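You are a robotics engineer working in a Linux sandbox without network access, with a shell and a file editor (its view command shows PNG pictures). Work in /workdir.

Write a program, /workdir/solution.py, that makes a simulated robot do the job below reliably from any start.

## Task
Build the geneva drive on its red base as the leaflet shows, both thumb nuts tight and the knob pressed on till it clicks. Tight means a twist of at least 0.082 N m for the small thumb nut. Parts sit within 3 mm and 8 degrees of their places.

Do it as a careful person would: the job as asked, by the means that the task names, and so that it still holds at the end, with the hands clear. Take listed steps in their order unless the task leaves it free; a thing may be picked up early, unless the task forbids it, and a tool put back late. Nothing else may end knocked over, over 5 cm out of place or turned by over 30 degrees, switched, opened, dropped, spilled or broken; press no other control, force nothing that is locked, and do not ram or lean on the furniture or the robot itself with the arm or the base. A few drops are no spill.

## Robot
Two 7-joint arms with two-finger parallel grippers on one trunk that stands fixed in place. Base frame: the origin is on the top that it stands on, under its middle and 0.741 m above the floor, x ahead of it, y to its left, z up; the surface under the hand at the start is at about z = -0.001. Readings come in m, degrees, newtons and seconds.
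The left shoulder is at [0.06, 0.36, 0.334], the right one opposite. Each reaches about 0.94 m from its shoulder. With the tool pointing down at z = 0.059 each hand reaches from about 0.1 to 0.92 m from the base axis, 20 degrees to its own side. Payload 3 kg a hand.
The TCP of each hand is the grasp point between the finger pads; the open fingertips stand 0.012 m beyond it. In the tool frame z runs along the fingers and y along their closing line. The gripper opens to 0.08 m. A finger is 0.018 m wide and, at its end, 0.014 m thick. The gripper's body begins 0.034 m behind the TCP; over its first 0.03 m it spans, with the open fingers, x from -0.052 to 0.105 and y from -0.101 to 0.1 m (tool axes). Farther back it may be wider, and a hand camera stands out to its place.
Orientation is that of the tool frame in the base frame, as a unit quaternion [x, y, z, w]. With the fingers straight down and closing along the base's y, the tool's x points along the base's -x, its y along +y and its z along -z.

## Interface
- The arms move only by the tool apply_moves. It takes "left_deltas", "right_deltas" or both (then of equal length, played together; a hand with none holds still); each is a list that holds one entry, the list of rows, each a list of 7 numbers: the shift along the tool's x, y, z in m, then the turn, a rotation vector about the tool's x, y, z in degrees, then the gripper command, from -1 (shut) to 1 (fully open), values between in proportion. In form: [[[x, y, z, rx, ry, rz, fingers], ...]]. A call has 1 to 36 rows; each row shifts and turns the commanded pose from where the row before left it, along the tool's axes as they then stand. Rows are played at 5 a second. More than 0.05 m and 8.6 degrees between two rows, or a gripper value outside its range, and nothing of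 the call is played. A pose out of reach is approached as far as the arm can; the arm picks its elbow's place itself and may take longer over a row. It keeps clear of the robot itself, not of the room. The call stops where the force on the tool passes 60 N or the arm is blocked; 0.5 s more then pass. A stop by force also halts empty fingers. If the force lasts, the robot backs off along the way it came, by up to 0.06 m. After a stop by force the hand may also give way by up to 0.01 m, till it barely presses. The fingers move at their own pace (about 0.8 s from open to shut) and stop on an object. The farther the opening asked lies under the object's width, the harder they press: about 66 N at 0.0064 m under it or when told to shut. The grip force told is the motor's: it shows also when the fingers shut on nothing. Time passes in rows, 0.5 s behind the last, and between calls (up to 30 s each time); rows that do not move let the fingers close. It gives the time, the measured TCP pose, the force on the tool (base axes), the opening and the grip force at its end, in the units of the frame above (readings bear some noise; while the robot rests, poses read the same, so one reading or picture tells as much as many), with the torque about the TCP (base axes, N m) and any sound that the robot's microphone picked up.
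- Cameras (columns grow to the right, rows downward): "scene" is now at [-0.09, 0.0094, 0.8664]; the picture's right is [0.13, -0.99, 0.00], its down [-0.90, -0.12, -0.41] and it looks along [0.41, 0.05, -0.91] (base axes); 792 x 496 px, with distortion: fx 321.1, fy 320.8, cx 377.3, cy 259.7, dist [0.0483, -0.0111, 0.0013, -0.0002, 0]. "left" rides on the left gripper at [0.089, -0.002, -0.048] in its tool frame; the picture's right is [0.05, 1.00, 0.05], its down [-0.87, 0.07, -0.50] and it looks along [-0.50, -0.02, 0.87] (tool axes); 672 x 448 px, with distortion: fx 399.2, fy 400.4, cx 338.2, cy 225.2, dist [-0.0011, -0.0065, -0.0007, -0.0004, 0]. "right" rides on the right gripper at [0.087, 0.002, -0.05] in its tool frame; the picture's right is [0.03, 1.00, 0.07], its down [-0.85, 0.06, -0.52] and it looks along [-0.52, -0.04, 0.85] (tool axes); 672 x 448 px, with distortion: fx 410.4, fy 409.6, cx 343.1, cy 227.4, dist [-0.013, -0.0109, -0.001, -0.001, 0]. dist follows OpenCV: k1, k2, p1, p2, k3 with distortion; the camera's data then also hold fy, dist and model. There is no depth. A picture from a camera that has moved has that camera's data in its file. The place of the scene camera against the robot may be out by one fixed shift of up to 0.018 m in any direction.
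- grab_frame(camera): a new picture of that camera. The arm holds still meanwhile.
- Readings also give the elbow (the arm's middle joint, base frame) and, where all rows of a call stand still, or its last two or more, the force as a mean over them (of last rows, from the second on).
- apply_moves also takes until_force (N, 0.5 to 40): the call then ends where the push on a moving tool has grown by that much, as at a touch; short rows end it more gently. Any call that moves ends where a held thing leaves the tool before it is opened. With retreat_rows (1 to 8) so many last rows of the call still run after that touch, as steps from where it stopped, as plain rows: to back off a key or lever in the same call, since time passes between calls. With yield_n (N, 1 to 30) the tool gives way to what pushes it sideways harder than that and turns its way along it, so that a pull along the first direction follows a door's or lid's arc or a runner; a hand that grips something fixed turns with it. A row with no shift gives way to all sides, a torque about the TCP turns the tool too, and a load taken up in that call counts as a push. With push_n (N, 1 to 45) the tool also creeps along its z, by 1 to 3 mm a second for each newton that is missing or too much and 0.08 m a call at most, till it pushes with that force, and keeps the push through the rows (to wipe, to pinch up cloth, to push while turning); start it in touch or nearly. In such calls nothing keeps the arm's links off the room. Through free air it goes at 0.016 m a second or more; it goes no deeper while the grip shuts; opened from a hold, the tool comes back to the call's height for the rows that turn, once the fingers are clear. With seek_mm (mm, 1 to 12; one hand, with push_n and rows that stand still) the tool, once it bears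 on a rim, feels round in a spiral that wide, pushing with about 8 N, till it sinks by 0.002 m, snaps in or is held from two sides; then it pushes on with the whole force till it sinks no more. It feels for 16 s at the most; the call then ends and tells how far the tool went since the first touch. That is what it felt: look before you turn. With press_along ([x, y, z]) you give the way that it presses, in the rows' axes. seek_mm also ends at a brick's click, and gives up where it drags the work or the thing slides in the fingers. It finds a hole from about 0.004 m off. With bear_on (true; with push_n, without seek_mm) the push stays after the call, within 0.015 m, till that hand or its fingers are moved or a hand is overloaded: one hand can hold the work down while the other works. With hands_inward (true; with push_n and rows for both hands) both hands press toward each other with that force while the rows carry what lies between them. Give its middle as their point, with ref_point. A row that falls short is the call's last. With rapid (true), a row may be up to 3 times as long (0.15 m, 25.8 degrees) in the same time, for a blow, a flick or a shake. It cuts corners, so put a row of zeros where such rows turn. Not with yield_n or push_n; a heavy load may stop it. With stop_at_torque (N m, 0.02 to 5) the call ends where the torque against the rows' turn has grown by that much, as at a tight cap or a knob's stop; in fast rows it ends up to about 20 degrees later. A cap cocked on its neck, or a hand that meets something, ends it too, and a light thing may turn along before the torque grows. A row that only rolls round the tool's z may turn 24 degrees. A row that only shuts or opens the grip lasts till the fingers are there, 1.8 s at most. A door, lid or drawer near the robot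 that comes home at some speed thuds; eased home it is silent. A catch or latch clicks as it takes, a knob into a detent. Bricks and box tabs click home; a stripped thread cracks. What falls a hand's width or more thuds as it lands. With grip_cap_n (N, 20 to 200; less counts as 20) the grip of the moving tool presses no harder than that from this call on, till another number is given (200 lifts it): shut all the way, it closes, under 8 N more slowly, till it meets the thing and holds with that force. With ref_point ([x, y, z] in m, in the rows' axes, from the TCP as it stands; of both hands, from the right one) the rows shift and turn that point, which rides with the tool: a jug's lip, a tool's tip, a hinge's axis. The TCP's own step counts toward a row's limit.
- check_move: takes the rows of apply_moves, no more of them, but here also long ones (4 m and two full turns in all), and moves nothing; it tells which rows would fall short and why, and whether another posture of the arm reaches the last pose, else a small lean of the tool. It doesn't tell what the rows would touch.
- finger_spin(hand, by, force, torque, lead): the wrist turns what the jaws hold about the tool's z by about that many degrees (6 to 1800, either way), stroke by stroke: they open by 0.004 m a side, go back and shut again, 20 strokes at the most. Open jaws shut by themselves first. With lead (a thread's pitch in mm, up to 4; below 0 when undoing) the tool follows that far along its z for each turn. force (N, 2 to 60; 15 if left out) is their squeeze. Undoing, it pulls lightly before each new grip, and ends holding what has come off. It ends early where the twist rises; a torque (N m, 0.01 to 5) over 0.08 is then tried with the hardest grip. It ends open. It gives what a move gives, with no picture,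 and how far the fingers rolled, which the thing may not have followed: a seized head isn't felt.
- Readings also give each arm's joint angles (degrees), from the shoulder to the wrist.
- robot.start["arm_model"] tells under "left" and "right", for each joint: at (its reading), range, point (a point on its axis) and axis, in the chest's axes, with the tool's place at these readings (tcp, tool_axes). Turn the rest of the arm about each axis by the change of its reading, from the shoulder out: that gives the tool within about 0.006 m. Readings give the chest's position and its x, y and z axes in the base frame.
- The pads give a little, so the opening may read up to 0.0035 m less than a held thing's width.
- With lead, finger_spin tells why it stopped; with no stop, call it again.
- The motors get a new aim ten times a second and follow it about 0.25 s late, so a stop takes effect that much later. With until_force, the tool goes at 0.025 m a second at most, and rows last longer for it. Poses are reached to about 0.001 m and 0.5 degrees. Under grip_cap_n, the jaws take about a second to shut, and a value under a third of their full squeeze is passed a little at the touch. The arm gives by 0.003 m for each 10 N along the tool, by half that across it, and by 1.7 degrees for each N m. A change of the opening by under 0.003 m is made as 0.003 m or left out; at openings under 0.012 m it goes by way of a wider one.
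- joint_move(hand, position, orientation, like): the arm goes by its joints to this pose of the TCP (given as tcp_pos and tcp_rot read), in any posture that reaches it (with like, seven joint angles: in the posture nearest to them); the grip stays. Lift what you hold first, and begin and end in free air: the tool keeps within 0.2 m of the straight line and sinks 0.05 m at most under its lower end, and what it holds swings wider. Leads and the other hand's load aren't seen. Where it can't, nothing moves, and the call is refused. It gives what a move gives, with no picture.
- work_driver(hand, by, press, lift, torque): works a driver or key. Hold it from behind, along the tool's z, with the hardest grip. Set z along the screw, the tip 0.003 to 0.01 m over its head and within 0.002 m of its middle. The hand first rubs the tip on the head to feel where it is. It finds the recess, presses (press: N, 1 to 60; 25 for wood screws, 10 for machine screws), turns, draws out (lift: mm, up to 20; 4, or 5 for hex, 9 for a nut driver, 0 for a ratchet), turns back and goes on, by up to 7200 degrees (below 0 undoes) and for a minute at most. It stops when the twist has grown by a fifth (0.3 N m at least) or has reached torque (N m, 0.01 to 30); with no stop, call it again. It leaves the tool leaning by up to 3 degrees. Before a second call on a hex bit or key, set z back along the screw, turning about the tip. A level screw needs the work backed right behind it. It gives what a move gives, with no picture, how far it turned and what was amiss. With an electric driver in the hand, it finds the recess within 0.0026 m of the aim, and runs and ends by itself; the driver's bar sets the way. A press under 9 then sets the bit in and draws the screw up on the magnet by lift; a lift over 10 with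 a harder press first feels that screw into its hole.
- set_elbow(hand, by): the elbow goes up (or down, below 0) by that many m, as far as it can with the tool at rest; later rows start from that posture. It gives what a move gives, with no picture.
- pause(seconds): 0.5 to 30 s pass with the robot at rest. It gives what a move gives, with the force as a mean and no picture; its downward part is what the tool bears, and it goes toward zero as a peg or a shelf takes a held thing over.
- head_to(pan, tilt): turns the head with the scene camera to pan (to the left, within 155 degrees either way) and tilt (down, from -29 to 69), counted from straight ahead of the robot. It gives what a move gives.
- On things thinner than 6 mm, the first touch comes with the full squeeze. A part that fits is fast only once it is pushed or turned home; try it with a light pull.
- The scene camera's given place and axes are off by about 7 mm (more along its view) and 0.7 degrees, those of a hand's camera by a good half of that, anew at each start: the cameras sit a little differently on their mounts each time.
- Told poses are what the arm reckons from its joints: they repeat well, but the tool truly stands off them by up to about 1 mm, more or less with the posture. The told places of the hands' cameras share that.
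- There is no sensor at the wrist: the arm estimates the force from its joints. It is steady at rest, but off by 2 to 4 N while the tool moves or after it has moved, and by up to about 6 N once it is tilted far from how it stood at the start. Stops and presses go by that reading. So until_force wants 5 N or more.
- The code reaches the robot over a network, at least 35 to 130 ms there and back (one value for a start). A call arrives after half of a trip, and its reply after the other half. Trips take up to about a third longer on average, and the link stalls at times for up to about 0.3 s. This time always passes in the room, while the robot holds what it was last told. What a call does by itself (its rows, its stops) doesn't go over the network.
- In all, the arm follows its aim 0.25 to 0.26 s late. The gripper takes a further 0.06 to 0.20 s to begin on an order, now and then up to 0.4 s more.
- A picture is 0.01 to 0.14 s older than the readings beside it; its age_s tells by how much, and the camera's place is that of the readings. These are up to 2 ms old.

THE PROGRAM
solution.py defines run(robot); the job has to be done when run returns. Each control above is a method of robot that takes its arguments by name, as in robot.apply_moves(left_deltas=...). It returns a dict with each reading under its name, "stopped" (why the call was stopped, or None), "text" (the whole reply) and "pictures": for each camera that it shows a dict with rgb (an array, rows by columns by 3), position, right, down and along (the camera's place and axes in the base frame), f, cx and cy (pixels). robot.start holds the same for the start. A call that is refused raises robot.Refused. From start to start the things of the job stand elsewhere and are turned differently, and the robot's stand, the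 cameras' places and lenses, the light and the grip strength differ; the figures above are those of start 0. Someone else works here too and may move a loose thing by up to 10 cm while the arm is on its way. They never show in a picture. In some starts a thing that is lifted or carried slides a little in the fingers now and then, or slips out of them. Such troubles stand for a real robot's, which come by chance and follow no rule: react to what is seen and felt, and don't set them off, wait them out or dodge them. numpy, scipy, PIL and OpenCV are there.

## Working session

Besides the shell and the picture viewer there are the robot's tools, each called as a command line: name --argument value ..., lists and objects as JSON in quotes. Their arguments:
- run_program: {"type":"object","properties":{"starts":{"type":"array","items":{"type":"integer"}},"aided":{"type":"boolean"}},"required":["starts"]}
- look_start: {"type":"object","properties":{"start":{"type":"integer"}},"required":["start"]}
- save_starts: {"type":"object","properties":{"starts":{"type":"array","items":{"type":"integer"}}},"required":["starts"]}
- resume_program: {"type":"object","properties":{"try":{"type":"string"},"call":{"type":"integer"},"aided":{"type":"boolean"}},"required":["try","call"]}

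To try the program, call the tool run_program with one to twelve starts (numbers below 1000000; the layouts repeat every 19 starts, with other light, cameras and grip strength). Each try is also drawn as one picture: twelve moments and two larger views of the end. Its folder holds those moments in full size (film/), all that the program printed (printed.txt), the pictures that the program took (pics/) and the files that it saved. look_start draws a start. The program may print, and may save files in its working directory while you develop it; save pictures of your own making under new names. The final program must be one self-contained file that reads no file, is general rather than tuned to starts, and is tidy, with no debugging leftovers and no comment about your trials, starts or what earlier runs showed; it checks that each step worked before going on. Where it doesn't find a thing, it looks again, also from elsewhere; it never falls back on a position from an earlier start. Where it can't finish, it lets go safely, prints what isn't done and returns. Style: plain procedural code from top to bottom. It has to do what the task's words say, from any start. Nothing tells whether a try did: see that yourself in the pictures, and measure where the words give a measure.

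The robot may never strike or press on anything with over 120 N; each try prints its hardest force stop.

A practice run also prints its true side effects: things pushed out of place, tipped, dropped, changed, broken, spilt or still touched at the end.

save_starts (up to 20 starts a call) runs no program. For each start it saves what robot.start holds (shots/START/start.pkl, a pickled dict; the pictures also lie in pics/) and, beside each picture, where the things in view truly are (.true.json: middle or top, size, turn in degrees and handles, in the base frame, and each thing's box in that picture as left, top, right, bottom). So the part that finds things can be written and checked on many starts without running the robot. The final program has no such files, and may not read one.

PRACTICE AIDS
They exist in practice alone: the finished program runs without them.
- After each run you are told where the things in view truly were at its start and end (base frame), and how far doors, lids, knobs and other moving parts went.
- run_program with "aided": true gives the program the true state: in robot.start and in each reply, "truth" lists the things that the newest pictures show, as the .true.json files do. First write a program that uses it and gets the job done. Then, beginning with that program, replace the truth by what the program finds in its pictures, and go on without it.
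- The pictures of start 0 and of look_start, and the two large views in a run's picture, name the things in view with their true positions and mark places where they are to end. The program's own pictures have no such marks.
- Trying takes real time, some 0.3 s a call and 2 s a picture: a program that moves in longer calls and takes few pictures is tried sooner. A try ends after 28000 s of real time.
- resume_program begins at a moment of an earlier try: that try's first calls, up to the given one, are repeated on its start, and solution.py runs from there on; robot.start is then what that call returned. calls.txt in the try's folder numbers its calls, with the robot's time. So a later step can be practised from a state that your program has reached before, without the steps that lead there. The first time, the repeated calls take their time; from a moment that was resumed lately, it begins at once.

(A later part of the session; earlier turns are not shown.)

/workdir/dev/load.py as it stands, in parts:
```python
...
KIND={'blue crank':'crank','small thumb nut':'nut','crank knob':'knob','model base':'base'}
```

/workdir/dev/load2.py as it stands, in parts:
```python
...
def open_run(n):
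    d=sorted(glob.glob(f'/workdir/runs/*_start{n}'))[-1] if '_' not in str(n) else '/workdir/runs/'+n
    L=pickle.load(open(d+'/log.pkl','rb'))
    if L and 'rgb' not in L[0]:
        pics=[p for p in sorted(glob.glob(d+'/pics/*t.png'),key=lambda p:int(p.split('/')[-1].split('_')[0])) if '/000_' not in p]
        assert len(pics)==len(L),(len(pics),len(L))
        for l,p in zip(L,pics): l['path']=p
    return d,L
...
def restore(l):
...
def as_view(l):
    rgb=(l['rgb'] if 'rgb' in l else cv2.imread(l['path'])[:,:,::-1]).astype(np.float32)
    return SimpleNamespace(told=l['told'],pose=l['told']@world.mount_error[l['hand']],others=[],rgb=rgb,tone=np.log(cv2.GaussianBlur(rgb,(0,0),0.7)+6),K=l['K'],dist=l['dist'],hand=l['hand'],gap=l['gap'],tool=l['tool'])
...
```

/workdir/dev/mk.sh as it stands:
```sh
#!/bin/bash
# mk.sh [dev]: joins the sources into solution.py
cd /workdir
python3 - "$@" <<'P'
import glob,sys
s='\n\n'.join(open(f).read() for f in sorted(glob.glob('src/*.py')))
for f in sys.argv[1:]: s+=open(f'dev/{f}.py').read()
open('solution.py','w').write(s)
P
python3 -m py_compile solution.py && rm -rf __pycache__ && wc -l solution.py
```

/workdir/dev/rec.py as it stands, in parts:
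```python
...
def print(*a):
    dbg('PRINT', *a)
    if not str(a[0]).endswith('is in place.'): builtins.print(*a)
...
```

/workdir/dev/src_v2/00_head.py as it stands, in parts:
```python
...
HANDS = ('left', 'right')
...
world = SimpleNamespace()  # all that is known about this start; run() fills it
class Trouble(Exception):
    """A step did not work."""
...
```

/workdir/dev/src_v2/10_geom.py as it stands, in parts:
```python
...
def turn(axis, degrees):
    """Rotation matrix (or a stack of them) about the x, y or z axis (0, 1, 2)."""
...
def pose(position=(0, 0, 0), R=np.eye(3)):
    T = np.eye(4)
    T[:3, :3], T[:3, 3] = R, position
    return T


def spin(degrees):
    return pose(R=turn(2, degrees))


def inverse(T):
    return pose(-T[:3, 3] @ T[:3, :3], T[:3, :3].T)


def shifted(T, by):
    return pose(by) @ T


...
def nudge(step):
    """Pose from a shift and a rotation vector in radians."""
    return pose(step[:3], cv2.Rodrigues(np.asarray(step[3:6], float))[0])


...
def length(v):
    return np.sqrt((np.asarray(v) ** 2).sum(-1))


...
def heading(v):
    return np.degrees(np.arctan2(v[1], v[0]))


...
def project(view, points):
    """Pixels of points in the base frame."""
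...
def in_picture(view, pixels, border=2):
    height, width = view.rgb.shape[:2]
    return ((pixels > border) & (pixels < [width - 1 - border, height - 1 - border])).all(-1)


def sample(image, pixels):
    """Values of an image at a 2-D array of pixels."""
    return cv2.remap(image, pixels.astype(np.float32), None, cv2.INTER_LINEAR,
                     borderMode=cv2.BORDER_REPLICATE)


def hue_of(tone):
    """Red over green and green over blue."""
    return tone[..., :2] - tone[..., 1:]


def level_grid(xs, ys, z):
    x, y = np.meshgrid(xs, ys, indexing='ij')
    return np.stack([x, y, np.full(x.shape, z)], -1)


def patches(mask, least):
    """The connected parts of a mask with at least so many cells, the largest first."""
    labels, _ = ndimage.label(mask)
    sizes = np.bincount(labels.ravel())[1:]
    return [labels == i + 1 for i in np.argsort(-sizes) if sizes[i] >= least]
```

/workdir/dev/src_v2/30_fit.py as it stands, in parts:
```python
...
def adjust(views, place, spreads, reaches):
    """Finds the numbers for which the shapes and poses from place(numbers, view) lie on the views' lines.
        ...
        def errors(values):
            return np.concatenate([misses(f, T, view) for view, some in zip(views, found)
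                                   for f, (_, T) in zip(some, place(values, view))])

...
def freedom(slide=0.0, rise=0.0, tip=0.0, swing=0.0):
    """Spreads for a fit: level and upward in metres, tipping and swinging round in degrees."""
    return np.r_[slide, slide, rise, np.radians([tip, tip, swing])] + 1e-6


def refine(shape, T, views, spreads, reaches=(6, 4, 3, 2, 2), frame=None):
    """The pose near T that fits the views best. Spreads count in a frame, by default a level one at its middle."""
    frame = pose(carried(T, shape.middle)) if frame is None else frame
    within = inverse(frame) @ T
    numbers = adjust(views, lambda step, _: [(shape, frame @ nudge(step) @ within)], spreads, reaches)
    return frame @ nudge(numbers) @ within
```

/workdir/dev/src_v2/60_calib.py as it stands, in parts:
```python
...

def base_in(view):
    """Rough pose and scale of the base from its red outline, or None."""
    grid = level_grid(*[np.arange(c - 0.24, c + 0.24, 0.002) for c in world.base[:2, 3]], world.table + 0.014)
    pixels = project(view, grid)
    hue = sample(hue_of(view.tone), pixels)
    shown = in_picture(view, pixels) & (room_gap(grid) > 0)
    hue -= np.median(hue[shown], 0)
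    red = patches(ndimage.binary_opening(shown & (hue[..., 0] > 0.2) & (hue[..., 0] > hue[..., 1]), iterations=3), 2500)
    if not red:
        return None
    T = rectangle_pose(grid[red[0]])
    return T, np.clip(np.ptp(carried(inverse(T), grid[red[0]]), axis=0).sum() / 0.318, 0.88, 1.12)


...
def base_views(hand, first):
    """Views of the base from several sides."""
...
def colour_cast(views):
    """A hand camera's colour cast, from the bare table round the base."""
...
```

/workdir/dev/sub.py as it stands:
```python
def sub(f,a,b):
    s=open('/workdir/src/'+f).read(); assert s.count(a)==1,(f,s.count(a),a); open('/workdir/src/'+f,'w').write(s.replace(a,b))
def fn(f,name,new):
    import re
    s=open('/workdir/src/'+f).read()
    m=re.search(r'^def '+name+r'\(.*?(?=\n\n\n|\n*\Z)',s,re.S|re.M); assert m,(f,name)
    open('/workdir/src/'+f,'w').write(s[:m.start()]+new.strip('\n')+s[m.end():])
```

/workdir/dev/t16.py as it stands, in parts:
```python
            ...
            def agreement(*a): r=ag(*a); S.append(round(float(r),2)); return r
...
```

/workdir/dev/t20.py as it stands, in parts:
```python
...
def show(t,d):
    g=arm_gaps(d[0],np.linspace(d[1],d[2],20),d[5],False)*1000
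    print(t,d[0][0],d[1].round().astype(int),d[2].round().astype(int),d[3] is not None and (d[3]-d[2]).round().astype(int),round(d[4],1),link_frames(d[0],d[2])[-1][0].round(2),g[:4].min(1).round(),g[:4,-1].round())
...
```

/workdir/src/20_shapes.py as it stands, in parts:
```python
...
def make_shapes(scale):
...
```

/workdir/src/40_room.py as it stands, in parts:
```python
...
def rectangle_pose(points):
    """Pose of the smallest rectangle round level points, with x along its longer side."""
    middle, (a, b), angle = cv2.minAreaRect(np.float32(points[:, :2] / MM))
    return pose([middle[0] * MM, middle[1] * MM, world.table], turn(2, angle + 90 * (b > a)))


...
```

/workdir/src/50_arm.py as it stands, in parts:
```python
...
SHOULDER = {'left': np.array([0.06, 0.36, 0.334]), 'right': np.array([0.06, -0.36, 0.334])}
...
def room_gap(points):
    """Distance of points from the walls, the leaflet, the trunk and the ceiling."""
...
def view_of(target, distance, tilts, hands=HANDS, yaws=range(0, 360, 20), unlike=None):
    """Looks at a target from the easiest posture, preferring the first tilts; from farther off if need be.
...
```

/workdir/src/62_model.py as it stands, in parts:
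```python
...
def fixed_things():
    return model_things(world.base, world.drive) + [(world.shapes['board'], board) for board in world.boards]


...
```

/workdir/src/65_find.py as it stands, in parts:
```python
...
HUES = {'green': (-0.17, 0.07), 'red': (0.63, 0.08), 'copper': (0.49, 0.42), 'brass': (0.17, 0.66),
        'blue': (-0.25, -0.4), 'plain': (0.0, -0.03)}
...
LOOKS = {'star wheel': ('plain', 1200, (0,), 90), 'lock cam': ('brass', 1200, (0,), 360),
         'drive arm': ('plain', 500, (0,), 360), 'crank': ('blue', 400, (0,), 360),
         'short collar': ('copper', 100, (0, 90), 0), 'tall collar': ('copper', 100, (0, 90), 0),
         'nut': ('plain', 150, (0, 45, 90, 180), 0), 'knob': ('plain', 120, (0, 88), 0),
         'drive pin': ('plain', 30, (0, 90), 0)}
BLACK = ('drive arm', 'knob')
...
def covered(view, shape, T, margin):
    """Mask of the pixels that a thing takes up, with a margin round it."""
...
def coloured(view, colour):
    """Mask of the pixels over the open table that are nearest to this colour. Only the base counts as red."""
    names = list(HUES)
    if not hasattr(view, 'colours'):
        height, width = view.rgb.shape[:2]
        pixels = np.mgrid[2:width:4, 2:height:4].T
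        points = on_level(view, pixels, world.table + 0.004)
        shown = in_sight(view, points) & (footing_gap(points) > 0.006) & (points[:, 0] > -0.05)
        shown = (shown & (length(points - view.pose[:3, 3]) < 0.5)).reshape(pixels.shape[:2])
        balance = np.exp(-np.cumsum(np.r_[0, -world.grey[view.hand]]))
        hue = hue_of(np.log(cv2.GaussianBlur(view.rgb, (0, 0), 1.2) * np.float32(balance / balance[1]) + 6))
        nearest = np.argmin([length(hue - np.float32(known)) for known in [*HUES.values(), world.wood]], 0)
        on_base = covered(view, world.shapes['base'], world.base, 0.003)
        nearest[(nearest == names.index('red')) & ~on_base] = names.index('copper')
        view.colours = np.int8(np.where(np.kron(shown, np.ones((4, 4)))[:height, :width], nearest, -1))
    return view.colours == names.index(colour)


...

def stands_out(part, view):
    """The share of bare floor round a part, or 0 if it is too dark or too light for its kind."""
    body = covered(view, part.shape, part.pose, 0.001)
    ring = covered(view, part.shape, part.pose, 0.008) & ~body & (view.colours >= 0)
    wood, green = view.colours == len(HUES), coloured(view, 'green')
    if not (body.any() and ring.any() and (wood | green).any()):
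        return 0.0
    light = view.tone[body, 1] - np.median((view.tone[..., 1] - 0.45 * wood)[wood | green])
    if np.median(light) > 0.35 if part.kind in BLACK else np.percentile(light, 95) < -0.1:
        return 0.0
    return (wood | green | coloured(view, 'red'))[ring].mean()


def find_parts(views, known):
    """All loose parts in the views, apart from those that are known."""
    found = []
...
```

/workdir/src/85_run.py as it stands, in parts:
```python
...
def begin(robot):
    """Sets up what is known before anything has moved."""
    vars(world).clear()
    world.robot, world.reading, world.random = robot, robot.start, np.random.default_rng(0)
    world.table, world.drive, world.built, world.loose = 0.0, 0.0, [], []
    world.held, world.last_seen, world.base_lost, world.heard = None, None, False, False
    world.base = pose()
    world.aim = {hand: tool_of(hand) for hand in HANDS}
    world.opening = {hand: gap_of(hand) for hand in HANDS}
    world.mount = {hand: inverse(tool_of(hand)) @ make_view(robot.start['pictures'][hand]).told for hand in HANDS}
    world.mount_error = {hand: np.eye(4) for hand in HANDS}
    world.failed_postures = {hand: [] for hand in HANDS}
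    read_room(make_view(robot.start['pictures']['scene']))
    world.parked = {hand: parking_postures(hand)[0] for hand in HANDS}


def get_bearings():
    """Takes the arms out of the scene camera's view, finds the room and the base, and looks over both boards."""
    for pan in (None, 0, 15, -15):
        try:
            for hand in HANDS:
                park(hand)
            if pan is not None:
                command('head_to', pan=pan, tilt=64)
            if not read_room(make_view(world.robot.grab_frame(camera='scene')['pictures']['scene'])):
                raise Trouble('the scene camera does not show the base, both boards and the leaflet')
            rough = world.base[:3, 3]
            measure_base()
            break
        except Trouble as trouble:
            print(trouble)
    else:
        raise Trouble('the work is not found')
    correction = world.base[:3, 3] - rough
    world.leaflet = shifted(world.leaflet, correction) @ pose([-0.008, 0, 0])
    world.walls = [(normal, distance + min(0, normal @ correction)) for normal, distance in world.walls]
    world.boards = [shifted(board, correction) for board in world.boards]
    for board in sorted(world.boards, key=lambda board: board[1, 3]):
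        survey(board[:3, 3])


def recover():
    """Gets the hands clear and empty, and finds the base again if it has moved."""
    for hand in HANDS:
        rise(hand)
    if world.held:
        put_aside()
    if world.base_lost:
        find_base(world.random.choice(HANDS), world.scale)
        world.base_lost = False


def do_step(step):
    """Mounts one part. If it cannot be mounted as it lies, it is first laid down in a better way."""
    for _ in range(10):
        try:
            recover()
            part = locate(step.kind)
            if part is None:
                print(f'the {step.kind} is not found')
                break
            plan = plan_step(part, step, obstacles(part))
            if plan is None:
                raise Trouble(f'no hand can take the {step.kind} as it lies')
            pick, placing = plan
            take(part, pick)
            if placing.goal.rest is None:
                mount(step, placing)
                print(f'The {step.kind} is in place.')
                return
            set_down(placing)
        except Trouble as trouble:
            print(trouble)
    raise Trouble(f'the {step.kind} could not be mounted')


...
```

```bash
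cd /workdir && cat dev/sub.py && python3 - <<'P'
exec(open('dev/sub.py').read())
f='src/60_calib.py'
fn(f,'base_in','''def base_in(view):
    """Rough pose of the base from its red patch, of which a sheen may hide a part; or None."""
    grid = level_grid(*[np.arange(c - 0.24, c + 0.24, 0.002) for c in world.base[:2, 3]], world.table + 0.014)
    pixels = project(view, grid)
    hue = sample(hue_of(view.tone), pixels)
    shown = in_picture(view, pixels) & (room_gap(grid) > 0)
    hue -= np.median(hue[shown], 0)
    red = ndimage.binary_opening(shown & (hue[..., 0] > 0.16) & (hue[..., 0] > hue[..., 1]), iterations=3)
    return next((rectangle_pose(grid[patch]) for patch in patches(red, 2000)), None)
''')
fn(f,'find_base','''def fit_base(view, rough):
    """The base's pose on the table, its size against the known one and the share of its edges that show."""
    shape, eye = world.shapes['base'], view.pose[:3, 3]
    rough = rough @ spin(90 * round(heading((inverse(rough) @ world.base)[:, 0]) / 90))
    fits = [refine(shape, rough @ pose([x, y, 0]), [view], freedom(0.01, 0.012, swing=6), (24, 16, 12, 8, 5, 3, 2))
            for x in (-0.025, 0, 0.025) for y in (-0.015, 0, 0.015)]
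    T = max(fits, key=lambda T: agreement(shape, T, [view]))
    size = (eye[2] - world.table) / (eye[2] - T[2, 3])
    return pose(eye + size * (T[:3, 3] - eye), T[:3, :3]), size, agreement(shape, T, [view])


def find_base(hand):
    """Looks for the base round its last known place and notes where it is. Gives that view and the size in it."""
    outward = heading(world.base[:3, 3] - SHOULDER[hand])
    for distance, yaws in ((0.3, [-80, 80]), (0.38, [-40, 0, 40]), (0.33, [-120, -60, 60, 120])):
        view = view_of(world.base[:3, 3], distance, (25, 10, 0), [hand], outward + np.array(yaws))
        rough = base_in(view) if view else None
        if rough is not None:
            T, size, share = fit_base(view, rough)
            if share > 0.25 and abs(size - 1) < 0.13:
                world.base = T
                return view, size
    raise Trouble('the base is not found')
''')
fn(f,'measure_base','''def fit_base_and_cameras(views, start, size):
    """Fits the base's pose and size and the true places of both hand cameras together."""
    shape = make_shapes(size)['base']

    # The numbers: height and size, then for each hand the base's x, y and turn and the camera's shift and turn.
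    def place(numbers, view):
        own = numbers[2:].reshape(2, 9)[HANDS.index(view.hand)]
        view.pose = view.told @ nudge(own[3:])
        T = shifted(start, [*own[:2], numbers[0]]) @ spin(np.degrees(own[2]))
        return [(shape, T @ np.diag([1 + numbers[1]] * 3 + [1]))]

    spreads = [0.01, 0.03] + 2 * ([0.01, 0.01, 0.1] + [0.004] * 3 + [0.008] * 3)
    numbers = adjust(views, place, spreads, (24, 24, 24, 16, 16, 12, 8, 6, 4, 3, 2, 2))
    each = numbers[2:].reshape(2, 9)
    x, y, yaw = each[:, :3].mean(0)
    return SimpleNamespace(
        base=shifted(start, [x, y, numbers[0]]) @ spin(np.degrees(yaw)), scale=size * (1 + numbers[1]),
        mount_error={hand: nudge(own[3:]) for hand, own in zip(HANDS, each)},
        shares=[agreement(*place(numbers, view)[0], [view]) for view in views])


def measure_base():
    """Finds the base, which way round it stands, the table's height, the parts' size and the cameras' errors."""
    views, sizes = [], []
    for hand in HANDS:
        first, size = find_base(hand)
        views += base_views(hand, first)
        sizes.append(size)
    fit = max((fit_base_and_cameras(views, world.base @ spin(yaw), np.mean(sizes)) for yaw in (0, 180)),
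              key=lambda fit: sum(fit.shares))
    good = [view.hand for view, share in zip(views, fit.shares) if share > 0.35]
    if min(good.count(hand) for hand in HANDS) < 3 or len(good) < len(views) - 2:
        raise Trouble('the views of the base do not agree')
    world.base, world.table, world.mount_error = fit.base, fit.base[2, 3], fit.mount_error
    world.scale, world.shapes = fit.scale, make_shapes(fit.scale)
    for view in views:
        view.pose = view.told @ world.mount_error[view.hand]
    world.grey = {hand: colour_cast([view for view in views if view.hand == hand]) for hand in HANDS}
''')
sub('src/85_run.py',"find_base(world.random.choice(HANDS), world.scale)","find_base(world.random.choice(HANDS))")
sub('src/85_run.py',"    world.base = pose()\n","    world.base, world.scale, world.shapes = pose(), 1.0, make_shapes(1.0)\n")
f='src/65_find.py'
fn(f,'stands_out','''def stands_out(part, view):
    """The share of bare floor round a part, or 0 if its colour or brightness is not that of its kind."""
    green, wood = coloured(view, 'green'), view.colours == len(HUES)
    bare = green | wood | coloured(view, 'red')
    body = covered(view, part.shape, part.pose, 0.001)
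    ring = covered(view, part.shape, part.pose, 0.008) & ~body & (view.colours >= 0)
    if not (body.any() and ring.any() and (wood | green).any()):
        return 0.0
    light = view.tone[body, 1] - np.median((view.tone[..., 1] - 0.45 * wood)[wood | green])
    if LOOKS[part.kind][0] != 'plain':
        likely = bare[body].mean() < 0.65
    else:
        likely = np.median(light) < 0.35 if part.kind in BLACK else np.percentile(light, 95) > -0.1
    return bare[ring].mean() * likely
''')
sub(f,"world.base, 0.003)\n        nearest[","world.base, 0.008)\n        nearest[")
P
cat > dev/t26.py <<'P'
# replay of the base measurement on all logged runs
exec(open('/workdir/dev/load2.py').read())
import re
for d in sorted(sum([glob.glob(f'/workdir/runs/{a}*') for a in sys.argv[1:]],[])):
    try: d,L=open_run(d.split('/')[-1])
    except Exception as e: continue
    if not L or 'world' not in L[0]: continue
    views=[];sizes=[];o=''
    for i,l in enumerate(L):
        if 'measure_base' not in l['tag'] or (l['hand']=='left' and views and views[-1].hand=='right'): break
        if 'find_base' in l['tag']:
            b=world.base if views else None
            v=restore(l); world.shapes=make_shapes(1.)
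            if b is not None: world.base=b
            r=base_in(v)
            if r is None: o+=' NONE'; continue
            T,size,share=fit_base(v,r); o+=f' [{size:.3f} {share:.2f}]'
            if len(sizes)<1+(l['hand']=='right'): world.base=T; sizes.append(size); views.append(v)
        else: views.append(as_view(l))
    t=time.time()
    fits=[fit_base_and_cameras(views, world.base @ spin(yaw), np.mean(sizes)) for yaw in (0,180)]
    fit=max(fits,key=lambda f:sum(f.shares))
    tr=[x for l in L[:3] for x in (l.get('truth') or []) if x['name']=='model base']
    print(d[-11:],o,[round(float(np.mean(f.shares)),2) for f in fits],'min',round(min(fit.shares),2),fit.base[:3,3]*1000,round(heading(fit.base[:,0])),round(fit.scale,3),tr and (tr[0].get('middle'),tr[0].get('turn')),round(time.time()-t,1))
P
python3 dev/t26.py 014 015 022
```

```text
def sub(f,a,b):
    s=open('/workdir/src/'+f).read(); assert s.count(a)==1,(f,s.count(a),a); open('/workdir/src/'+f,'w').write(s.replace(a,b))
def fn(f,name,new):
    import re
    s=open('/workdir/src/'+f).read()
    m=re.search(r'^def '+name+r'\(.*?(?=\n\n\n|\n*\Z)',s,re.S|re.M); assert m,(f,name)
    open('/workdir/src/'+f,'w').write(s[:m.start()]+new.strip('\n')+s[m.end():])Traceback (most recent call last):
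  File "<stdin>", line 3, in <module>
  File "<string>", line 5, in fn
FileNotFoundError: [Errno 2] No such file or directory: '/workdir/src/src/60_calib.py'
Traceback (most recent call last):
  File "/workdir/dev/t26.py", line 17, in <module>
    T,size,share=fit_base(v,r); o+=f' [{size:.3f} {share:.2f}]'
                 ^^^^^^^^
NameError: name 'fit_base' is not defined. Did you mean: 'find_base'?
```

```bash
cd /workdir && python3 - <<'P'
exec(open('dev/sub.py').read())
f='60_calib.py'
fn(f,'base_in','''def base_in(view):
    """Rough pose of the base from its red patch, of which a sheen may hide a part; or None."""
    grid = level_grid(*[np.arange(c - 0.24, c + 0.24, 0.002) for c in world.base[:2, 3]], world.table + 0.014)
    pixels = project(view, grid)
    hue = sample(hue_of(view.tone), pixels)
    shown = in_picture(view, pixels) & (room_gap(grid) > 0)
    hue -= np.median(hue[shown], 0)
    red = ndimage.binary_opening(shown & (hue[..., 0] > 0.16) & (hue[..., 0] > hue[..., 1]), iterations=3)
    return next((rectangle_pose(grid[patch]) for patch in patches(red, 2000)), None)
''')
fn(f,'find_base','''def fit_base(view, rough):
    """The base's pose on the table, its size against the known one and the share of its edges that show."""
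    shape, eye = world.shapes['base'], view.pose[:3, 3]
    rough = rough @ spin(90 * round(heading((inverse(rough) @ world.base)[:, 0]) / 90))
    fits = [refine(shape, rough @ pose([x, y, 0]), [view], freedom(0.01, 0.012, swing=6), (24, 16, 12, 8, 5, 3, 2))
            for x in (-0.025, 0, 0.025) for y in (-0.015, 0, 0.015)]
    T = max(fits, key=lambda T: agreement(shape, T, [view]))
    size = (eye[2] - world.table) / (eye[2] - T[2, 3])
    return pose(eye + size * (T[:3, 3] - eye), T[:3, :3]), size, agreement(shape, T, [view])


def find_base(hand):
    """Looks for the base round its last known place and notes where it is. Gives that view and the size in it."""
    outward = heading(world.base[:3, 3] - SHOULDER[hand])
    for distance, yaws in ((0.3, [-80, 80]), (0.38, [-40, 0, 40]), (0.33, [-120, -60, 60, 120])):
        view = view_of(world.base[:3, 3], distance, (25, 10, 0), [hand], outward + np.array(yaws))
        rough = base_in(view) if view else None
        if rough is not None:
            T, size, share = fit_base(view, rough)
            if share > 0.25 and abs(size - 1) < 0.13:
                world.base = T
                return view, size
    raise Trouble('the base is not found')
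''')
fn(f,'measure_base','''def fit_base_and_cameras(views, start, size):
    """Fits the base's pose and size and the true places of both hand cameras together."""
    shape = make_shapes(size)['base']

    # The numbers: height and size, then for each hand the base's x, y and turn and the camera's shift and turn.
    def place(numbers, view):
        own = numbers[2:].reshape(2, 9)[HANDS.index(view.hand)]
        view.pose = view.told @ nudge(own[3:])
        T = shifted(start, [*own[:2], numbers[0]]) @ spin(np.degrees(own[2]))
        return [(shape, T @ np.diag([1 + numbers[1]] * 3 + [1]))]

    spreads = [0.01, 0.03] + 2 * ([0.01, 0.01, 0.1] + [0.004] * 3 + [0.008] * 3)
    numbers = adjust(views, place, spreads, (24, 24, 24, 16, 16, 12, 8, 6, 4, 3, 2, 2))
    each = numbers[2:].reshape(2, 9)
    x, y, yaw = each[:, :3].mean(0)
    return SimpleNamespace(
        base=shifted(start, [x, y, numbers[0]]) @ spin(np.degrees(yaw)), scale=size * (1 + numbers[1]),
        mount_error={hand: nudge(own[3:]) for hand, own in zip(HANDS, each)},
        shares=[agreement(*place(numbers, view)[0], [view]) for view in views])


def measure_base():
    """Finds the base, which way round it stands, the table's height, the parts' size and the cameras' errors."""
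    views, sizes = [], []
    for hand in HANDS:
        first, size = find_base(hand)
        views += base_views(hand, first)
        sizes.append(size)
    fit = max((fit_base_and_cameras(views, world.base @ spin(yaw), np.mean(sizes)) for yaw in (0, 180)),
              key=lambda fit: sum(fit.shares))
    good = [view.hand for view, share in zip(views, fit.shares) if share > 0.35]
    if min(good.count(hand) for hand in HANDS) < 3 or len(good) < len(views) - 2:
        raise Trouble('the views of the base do not agree')
    world.base, world.table, world.mount_error = fit.base, fit.base[2, 3], fit.mount_error
    world.scale, world.shapes = fit.scale, make_shapes(fit.scale)
    for view in views:
        view.pose = view.told @ world.mount_error[view.hand]
    world.grey = {hand: colour_cast([view for view in views if view.hand == hand]) for hand in HANDS}
''')
sub('85_run.py',"find_base(world.random.choice(HANDS), world.scale)","find_base(world.random.choice(HANDS))")
sub('85_run.py',"    world.base = pose()\n","    world.base, world.scale, world.shapes = pose(), 1.0, make_shapes(1.0)\n")
f='65_find.py'
fn(f,'stands_out','''def stands_out(part, view):
    """The share of bare floor round a part, or 0 if its colour or brightness is not that of its kind."""
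    green, wood = coloured(view, 'green'), view.colours == len(HUES)
    bare = green | wood | coloured(view, 'red')
    body = covered(view, part.shape, part.pose, 0.001)
    ring = covered(view, part.shape, part.pose, 0.008) & ~body & (view.colours >= 0)
    if not (body.any() and ring.any() and (wood | green).any()):
        return 0.0
    light = view.tone[body, 1] - np.median((view.tone[..., 1] - 0.45 * wood)[wood | green])
    if LOOKS[part.kind][0] != 'plain':
        likely = bare[body].mean() < 0.65
    else:
        likely = np.median(light) < 0.35 if part.kind in BLACK else np.percentile(light, 95) > -0.1
    return bare[ring].mean() * likely
''')
sub(f,"world.base, 0.003)\n        nearest[","world.base, 0.008)\n        nearest[")
P
python3 dev/t26.py 014 015 022
```

```text
014_start59  [0.985 0.59] [1.003 0.64] [0.61, 0.75] min 0.56 [350.877  20.584 -10.253] -71 1.016 [] 1.6
014_start66  [1.067 0.83] [1.067 0.84] [0.79, 0.63] min 0.73 [288.147  -9.023  -2.212] -180 1.07 [] 1.5
014_start72  [1.004 0.78] [1.017 0.78] [0.77, 0.61] min 0.73 [356.059  57.901  -7.355] 34 1.029 [] 1.6
015_start76  [1.009 0.60] [1.016 0.60] [0.61, 0.77] min 0.72 [270.728  70.196  -0.445] -124 1.019 (None, None) 1.5
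015_start77  [1.034 0.55] [1.018 0.58] [1.028 0.59] [0.58, 0.74] min 0.66 [358.363  10.854  -9.536] -93 1.066 (None, None) 1.5
015_start78  [0.967 0.60] [0.983 0.61] [0.63, 0.8] min 0.67 [350.989  20.505  -9.843] -71 1.013 (None, None) 1.5
015_start79  [0.967 0.56] [0.977 0.58] [0.59, 0.74] min 0.64 [329.958 -11.111  -3.719] -173 0.983 (None, None) 1.5
015_start81  [1.056 0.78] [1.052 0.74] [0.75, 0.6] min 0.63 [246.761 -20.093  -1.488] 30 1.075 (None, None) 1.4
015_start82  [1.045 0.78] [1.016 0.80] [0.77, 0.61] min 0.67 [338.566  84.604  -5.134] 8 1.025 (None, None) 1.5
015_start83  [0.974 0.82] [0.968 0.81] [0.8, 0.63] min 0.69 [313.143  88.674  -2.4  ] 81 0.984 (None, None) 1.6
015_start84  [0.913 0.80] [0.925 0.84] [0.73, 0.6] min 0.58 [280.562 -81.674  -2.523] 24 0.929 (None, None) 1.6
015_start85  [1.058 0.82] [1.034 0.80] [0.8, 0.62] min 0.61 [288.066  -9.477  -1.442] -180 1.069 (None, None) 1.5
022_start86  [1.002 0.76] [0.928 0.82] [0.81, 0.65] min 0.77 [245.689  -3.16   -4.243] 173 0.964 (None, None) 1.5
022_start87  [0.999 0.78] [1.005 0.85] [0.78, 0.61] min 0.69 [239.629 113.57   -5.385] 168 1.029 (None, None) 1.5
022_start88  [1.060 0.81] [1.035 0.82] [0.82, 0.63] min 0.69 [344.384 -47.145  -9.359] 19 1.073 (None, None) 1.4
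022_start89  [1.110 0.63] [1.070 0.63] [0.63, 0.81] min 0.72 [297.129 -86.259  -1.295] -146 1.083 (None, None) 1.4
022_start90  [0.949 0.61] [0.935 0.61] [0.63, 0.79] min 0.75 [ 282.273 -104.854   -8.142] -77 0.955 (None, None) 1.6
022_start92  [0.952 0.74] [0.977 0.76] [0.979 0.70] [0.77, 0.6] min 0.7 [289.9    26.025  -9.495] 158 0.992 (None, None) 1.6
022_start93  [1.007 0.81] [0.985 0.73] [0.78, 0.61] min 0.66 [348.105  18.679  -9.445] 174 1.025 (None, None) 1.5
```

```bash
cd /workdir && sed -i 's/abs(size - 1) < 0.13/abs(size - 1) < 0.17/' src/60_calib.py && cat > dev/t27.py <<'P'
# replay of all surveys on logged runs against the truth
exec(open('/workdir/dev/load2.py').read())
for d in sorted(sum([glob.glob(f'/workdir/runs/{a}*') for a in sys.argv[1:]],[])):
    try: d,L=open_run(d.split('/')[-1])
    except Exception as e: continue
    idx=[i for i,l in enumerate(L) if 'get_bearings/survey' in l['tag']]
    if not idx: continue
    found=[]; truth={}
    for g in (idx[:4],idx[4:]):
        restore(L[g[-1]+1]); world.loose=[]
        views=[as_view(L[i]) for i in g]
        for v in views: v.others=fixed_things()
        found+=find_parts(views,found)
        for i in g:
            for x in L[i]['truth'] or []:
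                k=KIND.get(x['name'],x['name'])
                if k in LOOKS: truth[k,tuple(np.round(x['position'] if 'position' in x else x[[a for a in x if a!='name'][0]],2))]=x
    o=''
    for (k,p),x in truth.items():
        m=[f for f in found if length(f.middle-p)<0.012]
        if not m: o+=f' MISSED {k} {np.array(p)}'
        elif m[0].kind!=k: o+=f' WRONG {k} as {m[0].kind}'
    for f in found:
        if not any(length(f.middle-p)<0.012 for _,p in truth): o+=f' false {f.kind} {round(f.weight)}'
    print(d[-11:],len(truth),o)
P
python3 -c "
import pickle
L=pickle.load(open('/workdir/runs/022_start90/log.pkl','rb')); print(L[14]['truth'][:2])"; python3 dev/t27.py 015 022
```

```text
[{'name': 'model base', 'centre': [0.282, -0.105, 0.029], 'size': [0.191, 0.115, 0.074], 'yaw': -77.0, 'tilt': 0, 'foot_top_z': [-0.008, 0.066]}, {'name': 'short collar', 'centre': [0.246, 0.154, 0.009], 'size': [0.023, 0.023, 0.011], 'yaw': -40.0, 'tilt': 0, 'foot_top_z': [0.004, 0.015]}]
015_start76 10  MISSED short collar [0.25 0.4  0.02]
015_start77 10  false tall collar 14 false short collar 12
015_start78 10 
015_start79 10 
015_start81 10 
015_start82 10 
015_start83 10  false drive pin 11 false short collar 30
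015_start84 10 
015_start85 10  false drive pin 28
022_start86 10 
022_start87 10  false nut 11 false nut 37
022_start88 10  false drive pin 45
022_start89 10  false drive pin 21
022_start90 10  false drive pin 28
```

```bash
cd /workdir && cat > dev/s2.py <<'P'
import glob,re,sys,collections
R=collections.defaultdict(lambda:collections.defaultdict(list))
for d in sorted(sum([glob.glob(f'/workdir/runs/{a}*/debug.txt') for a in sys.argv[1:]],[])):
    kind=None
    for l in open(d):
        m=re.search(r'\] take (.*) (left|right) tilt',l)
        if m: kind=m.group(1)
        m=re.search(r'(take|shows_seated) share (\S+) \[(.*)\]',l)
        if m: R[m.group(1)][kind].append((float(m.group(2)),round(max(abs(float(x)) for x in m.group(3).split()),1)))
        m=re.search(r'held \[(\S+), (\S+)\]',l)
        if m: R['held'][kind].append((max(float(m.group(1)),float(m.group(2))),0))
        m=re.search(r'model (\S+) (\d+)',l)
        if m: R['model'][kind].append((float(m.group(1)),0))
for a,r in R.items():
    print(a)
    for k,v in r.items(): print('  ',k,len(v),'lowest',sorted(x[0] for x in v)[:4],'worst off',sorted(x[1] for x in v)[-3:])
P
python3 dev/s2.py 015 022
```

```text
take
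   short collar 18 lowest [0.05, 0.08, 0.08, 0.68] worst off [0.7, 0.8, 1.3]
   tall collar 14 lowest [0.06, 0.65, 0.71, 0.72] worst off [0.8, 1.0, 1.1]
   drive arm 15 lowest [0.55, 0.67, 0.67, 0.68] worst off [0.4, 0.5, 0.7]
   drive pin 13 lowest [0.43, 0.5, 0.52, 0.54] worst off [0.5, 0.5, 0.6]
   lock cam 14 lowest [0.63, 0.7, 0.71, 0.74] worst off [0.8, 0.8, 1.5]
   star wheel 15 lowest [0.72, 0.73, 0.76, 0.76] worst off [0.7, 0.7, 0.8]
   crank 17 lowest [0.73, 0.75, 0.75, 0.75] worst off [0.6, 0.7, 1.3]
   nut 32 lowest [0.38, 0.4, 0.46, 0.48] worst off [1.0, 1.2, 1.6]
   knob 15 lowest [0.39, 0.41, 0.49, 0.49] worst off [1.2, 1.6, 1.9]
held
   short collar 14 lowest [0.54, 0.57, 0.6, 0.62] worst off [0, 0, 0]
   tall collar 13 lowest [0.65, 0.65, 0.67, 0.67] worst off [0, 0, 0]
   drive arm 15 lowest [0.62, 0.66, 0.67, 0.7] worst off [0, 0, 0]
   drive pin 13 lowest [0.56, 0.57, 0.61, 0.63] worst off [0, 0, 0]
   lock cam 14 lowest [0.63, 0.67, 0.67, 0.69] worst off [0, 0, 0]
   star wheel 14 lowest [0.68, 0.68, 0.69, 0.71] worst off [0, 0, 0]
   crank 17 lowest [0.69, 0.69, 0.72, 0.73] worst off [0, 0, 0]
   nut 33 lowest [0.41, 0.41, 0.42, 0.43] worst off [0, 0, 0]
   knob 15 lowest [0.39, 0.47, 0.49, 0.53] worst off [0, 0, 0]
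model
   short collar 26 lowest [0.66, 0.68, 0.72, 0.72] worst off [0, 0, 0]
   tall collar 26 lowest [0.64, 0.66, 0.67, 0.67] worst off [0, 0, 0]
   drive arm 26 lowest [0.62, 0.67, 0.68, 0.69] worst off [0, 0, 0]
   drive pin 27 lowest [0.56, 0.61, 0.62, 0.62] worst off [0, 0, 0]
   lock cam 27 lowest [0.49, 0.5, 0.51, 0.54] worst off [0, 0, 0]
   star wheel 27 lowest [0.42, 0.51, 0.53, 0.59] worst off [0, 0, 0]
   crank 26 lowest [0.61, 0.63, 0.64, 0.65] worst off [0, 0, 0]
   nut 54 lowest [0.32, 0.53, 0.55, 0.56] worst off [0, 0, 0]
   knob 22 lowest [0.35, 0.38, 0.38, 0.39] worst off [0, 0, 0]
shows_seated
   short collar 13 lowest [0.6, 0.61, 0.64, 0.65] worst off [0.6, 0.8, 0.9]
   tall collar 13 lowest [0.53, 0.58, 0.61, 0.62] worst off [0.9, 1.0, 1.3]
   drive arm 13 lowest [0.71, 0.72, 0.73, 0.74] worst off [0.3, 0.3, 0.4]
   drive pin 14 lowest [0.19, 0.24, 0.3, 0.36] worst off [1.4, 1.7, 1.7]
   lock cam 13 lowest [0.66, 0.67, 0.67, 0.72] worst off [0.2, 0.2, 0.2]
   star wheel 13 lowest [0.74, 0.76, 0.76, 0.77] worst off [0.2, 0.2, 0.2]
   crank 13 lowest [0.48, 0.52, 0.54, 0.56] worst off [0.9, 1.0, 1.1]
   nut 27 lowest [0.12, 0.43, 0.43, 0.46] worst off [0.7, 0.8, 0.8]
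   knob 11 lowest [0.35, 0.41, 0.42, 0.43] worst off [1.0, 1.4, 1.4]
```

```bash
cd /workdir && python3 - <<'P'
exec(open('dev/sub.py').read())
sub('85_run.py',"            if plan is None:\n","            if plan is None:\n                part.weight = 0\n")
P
dev/mk.sh rec
```

```text
1952 solution.py
```

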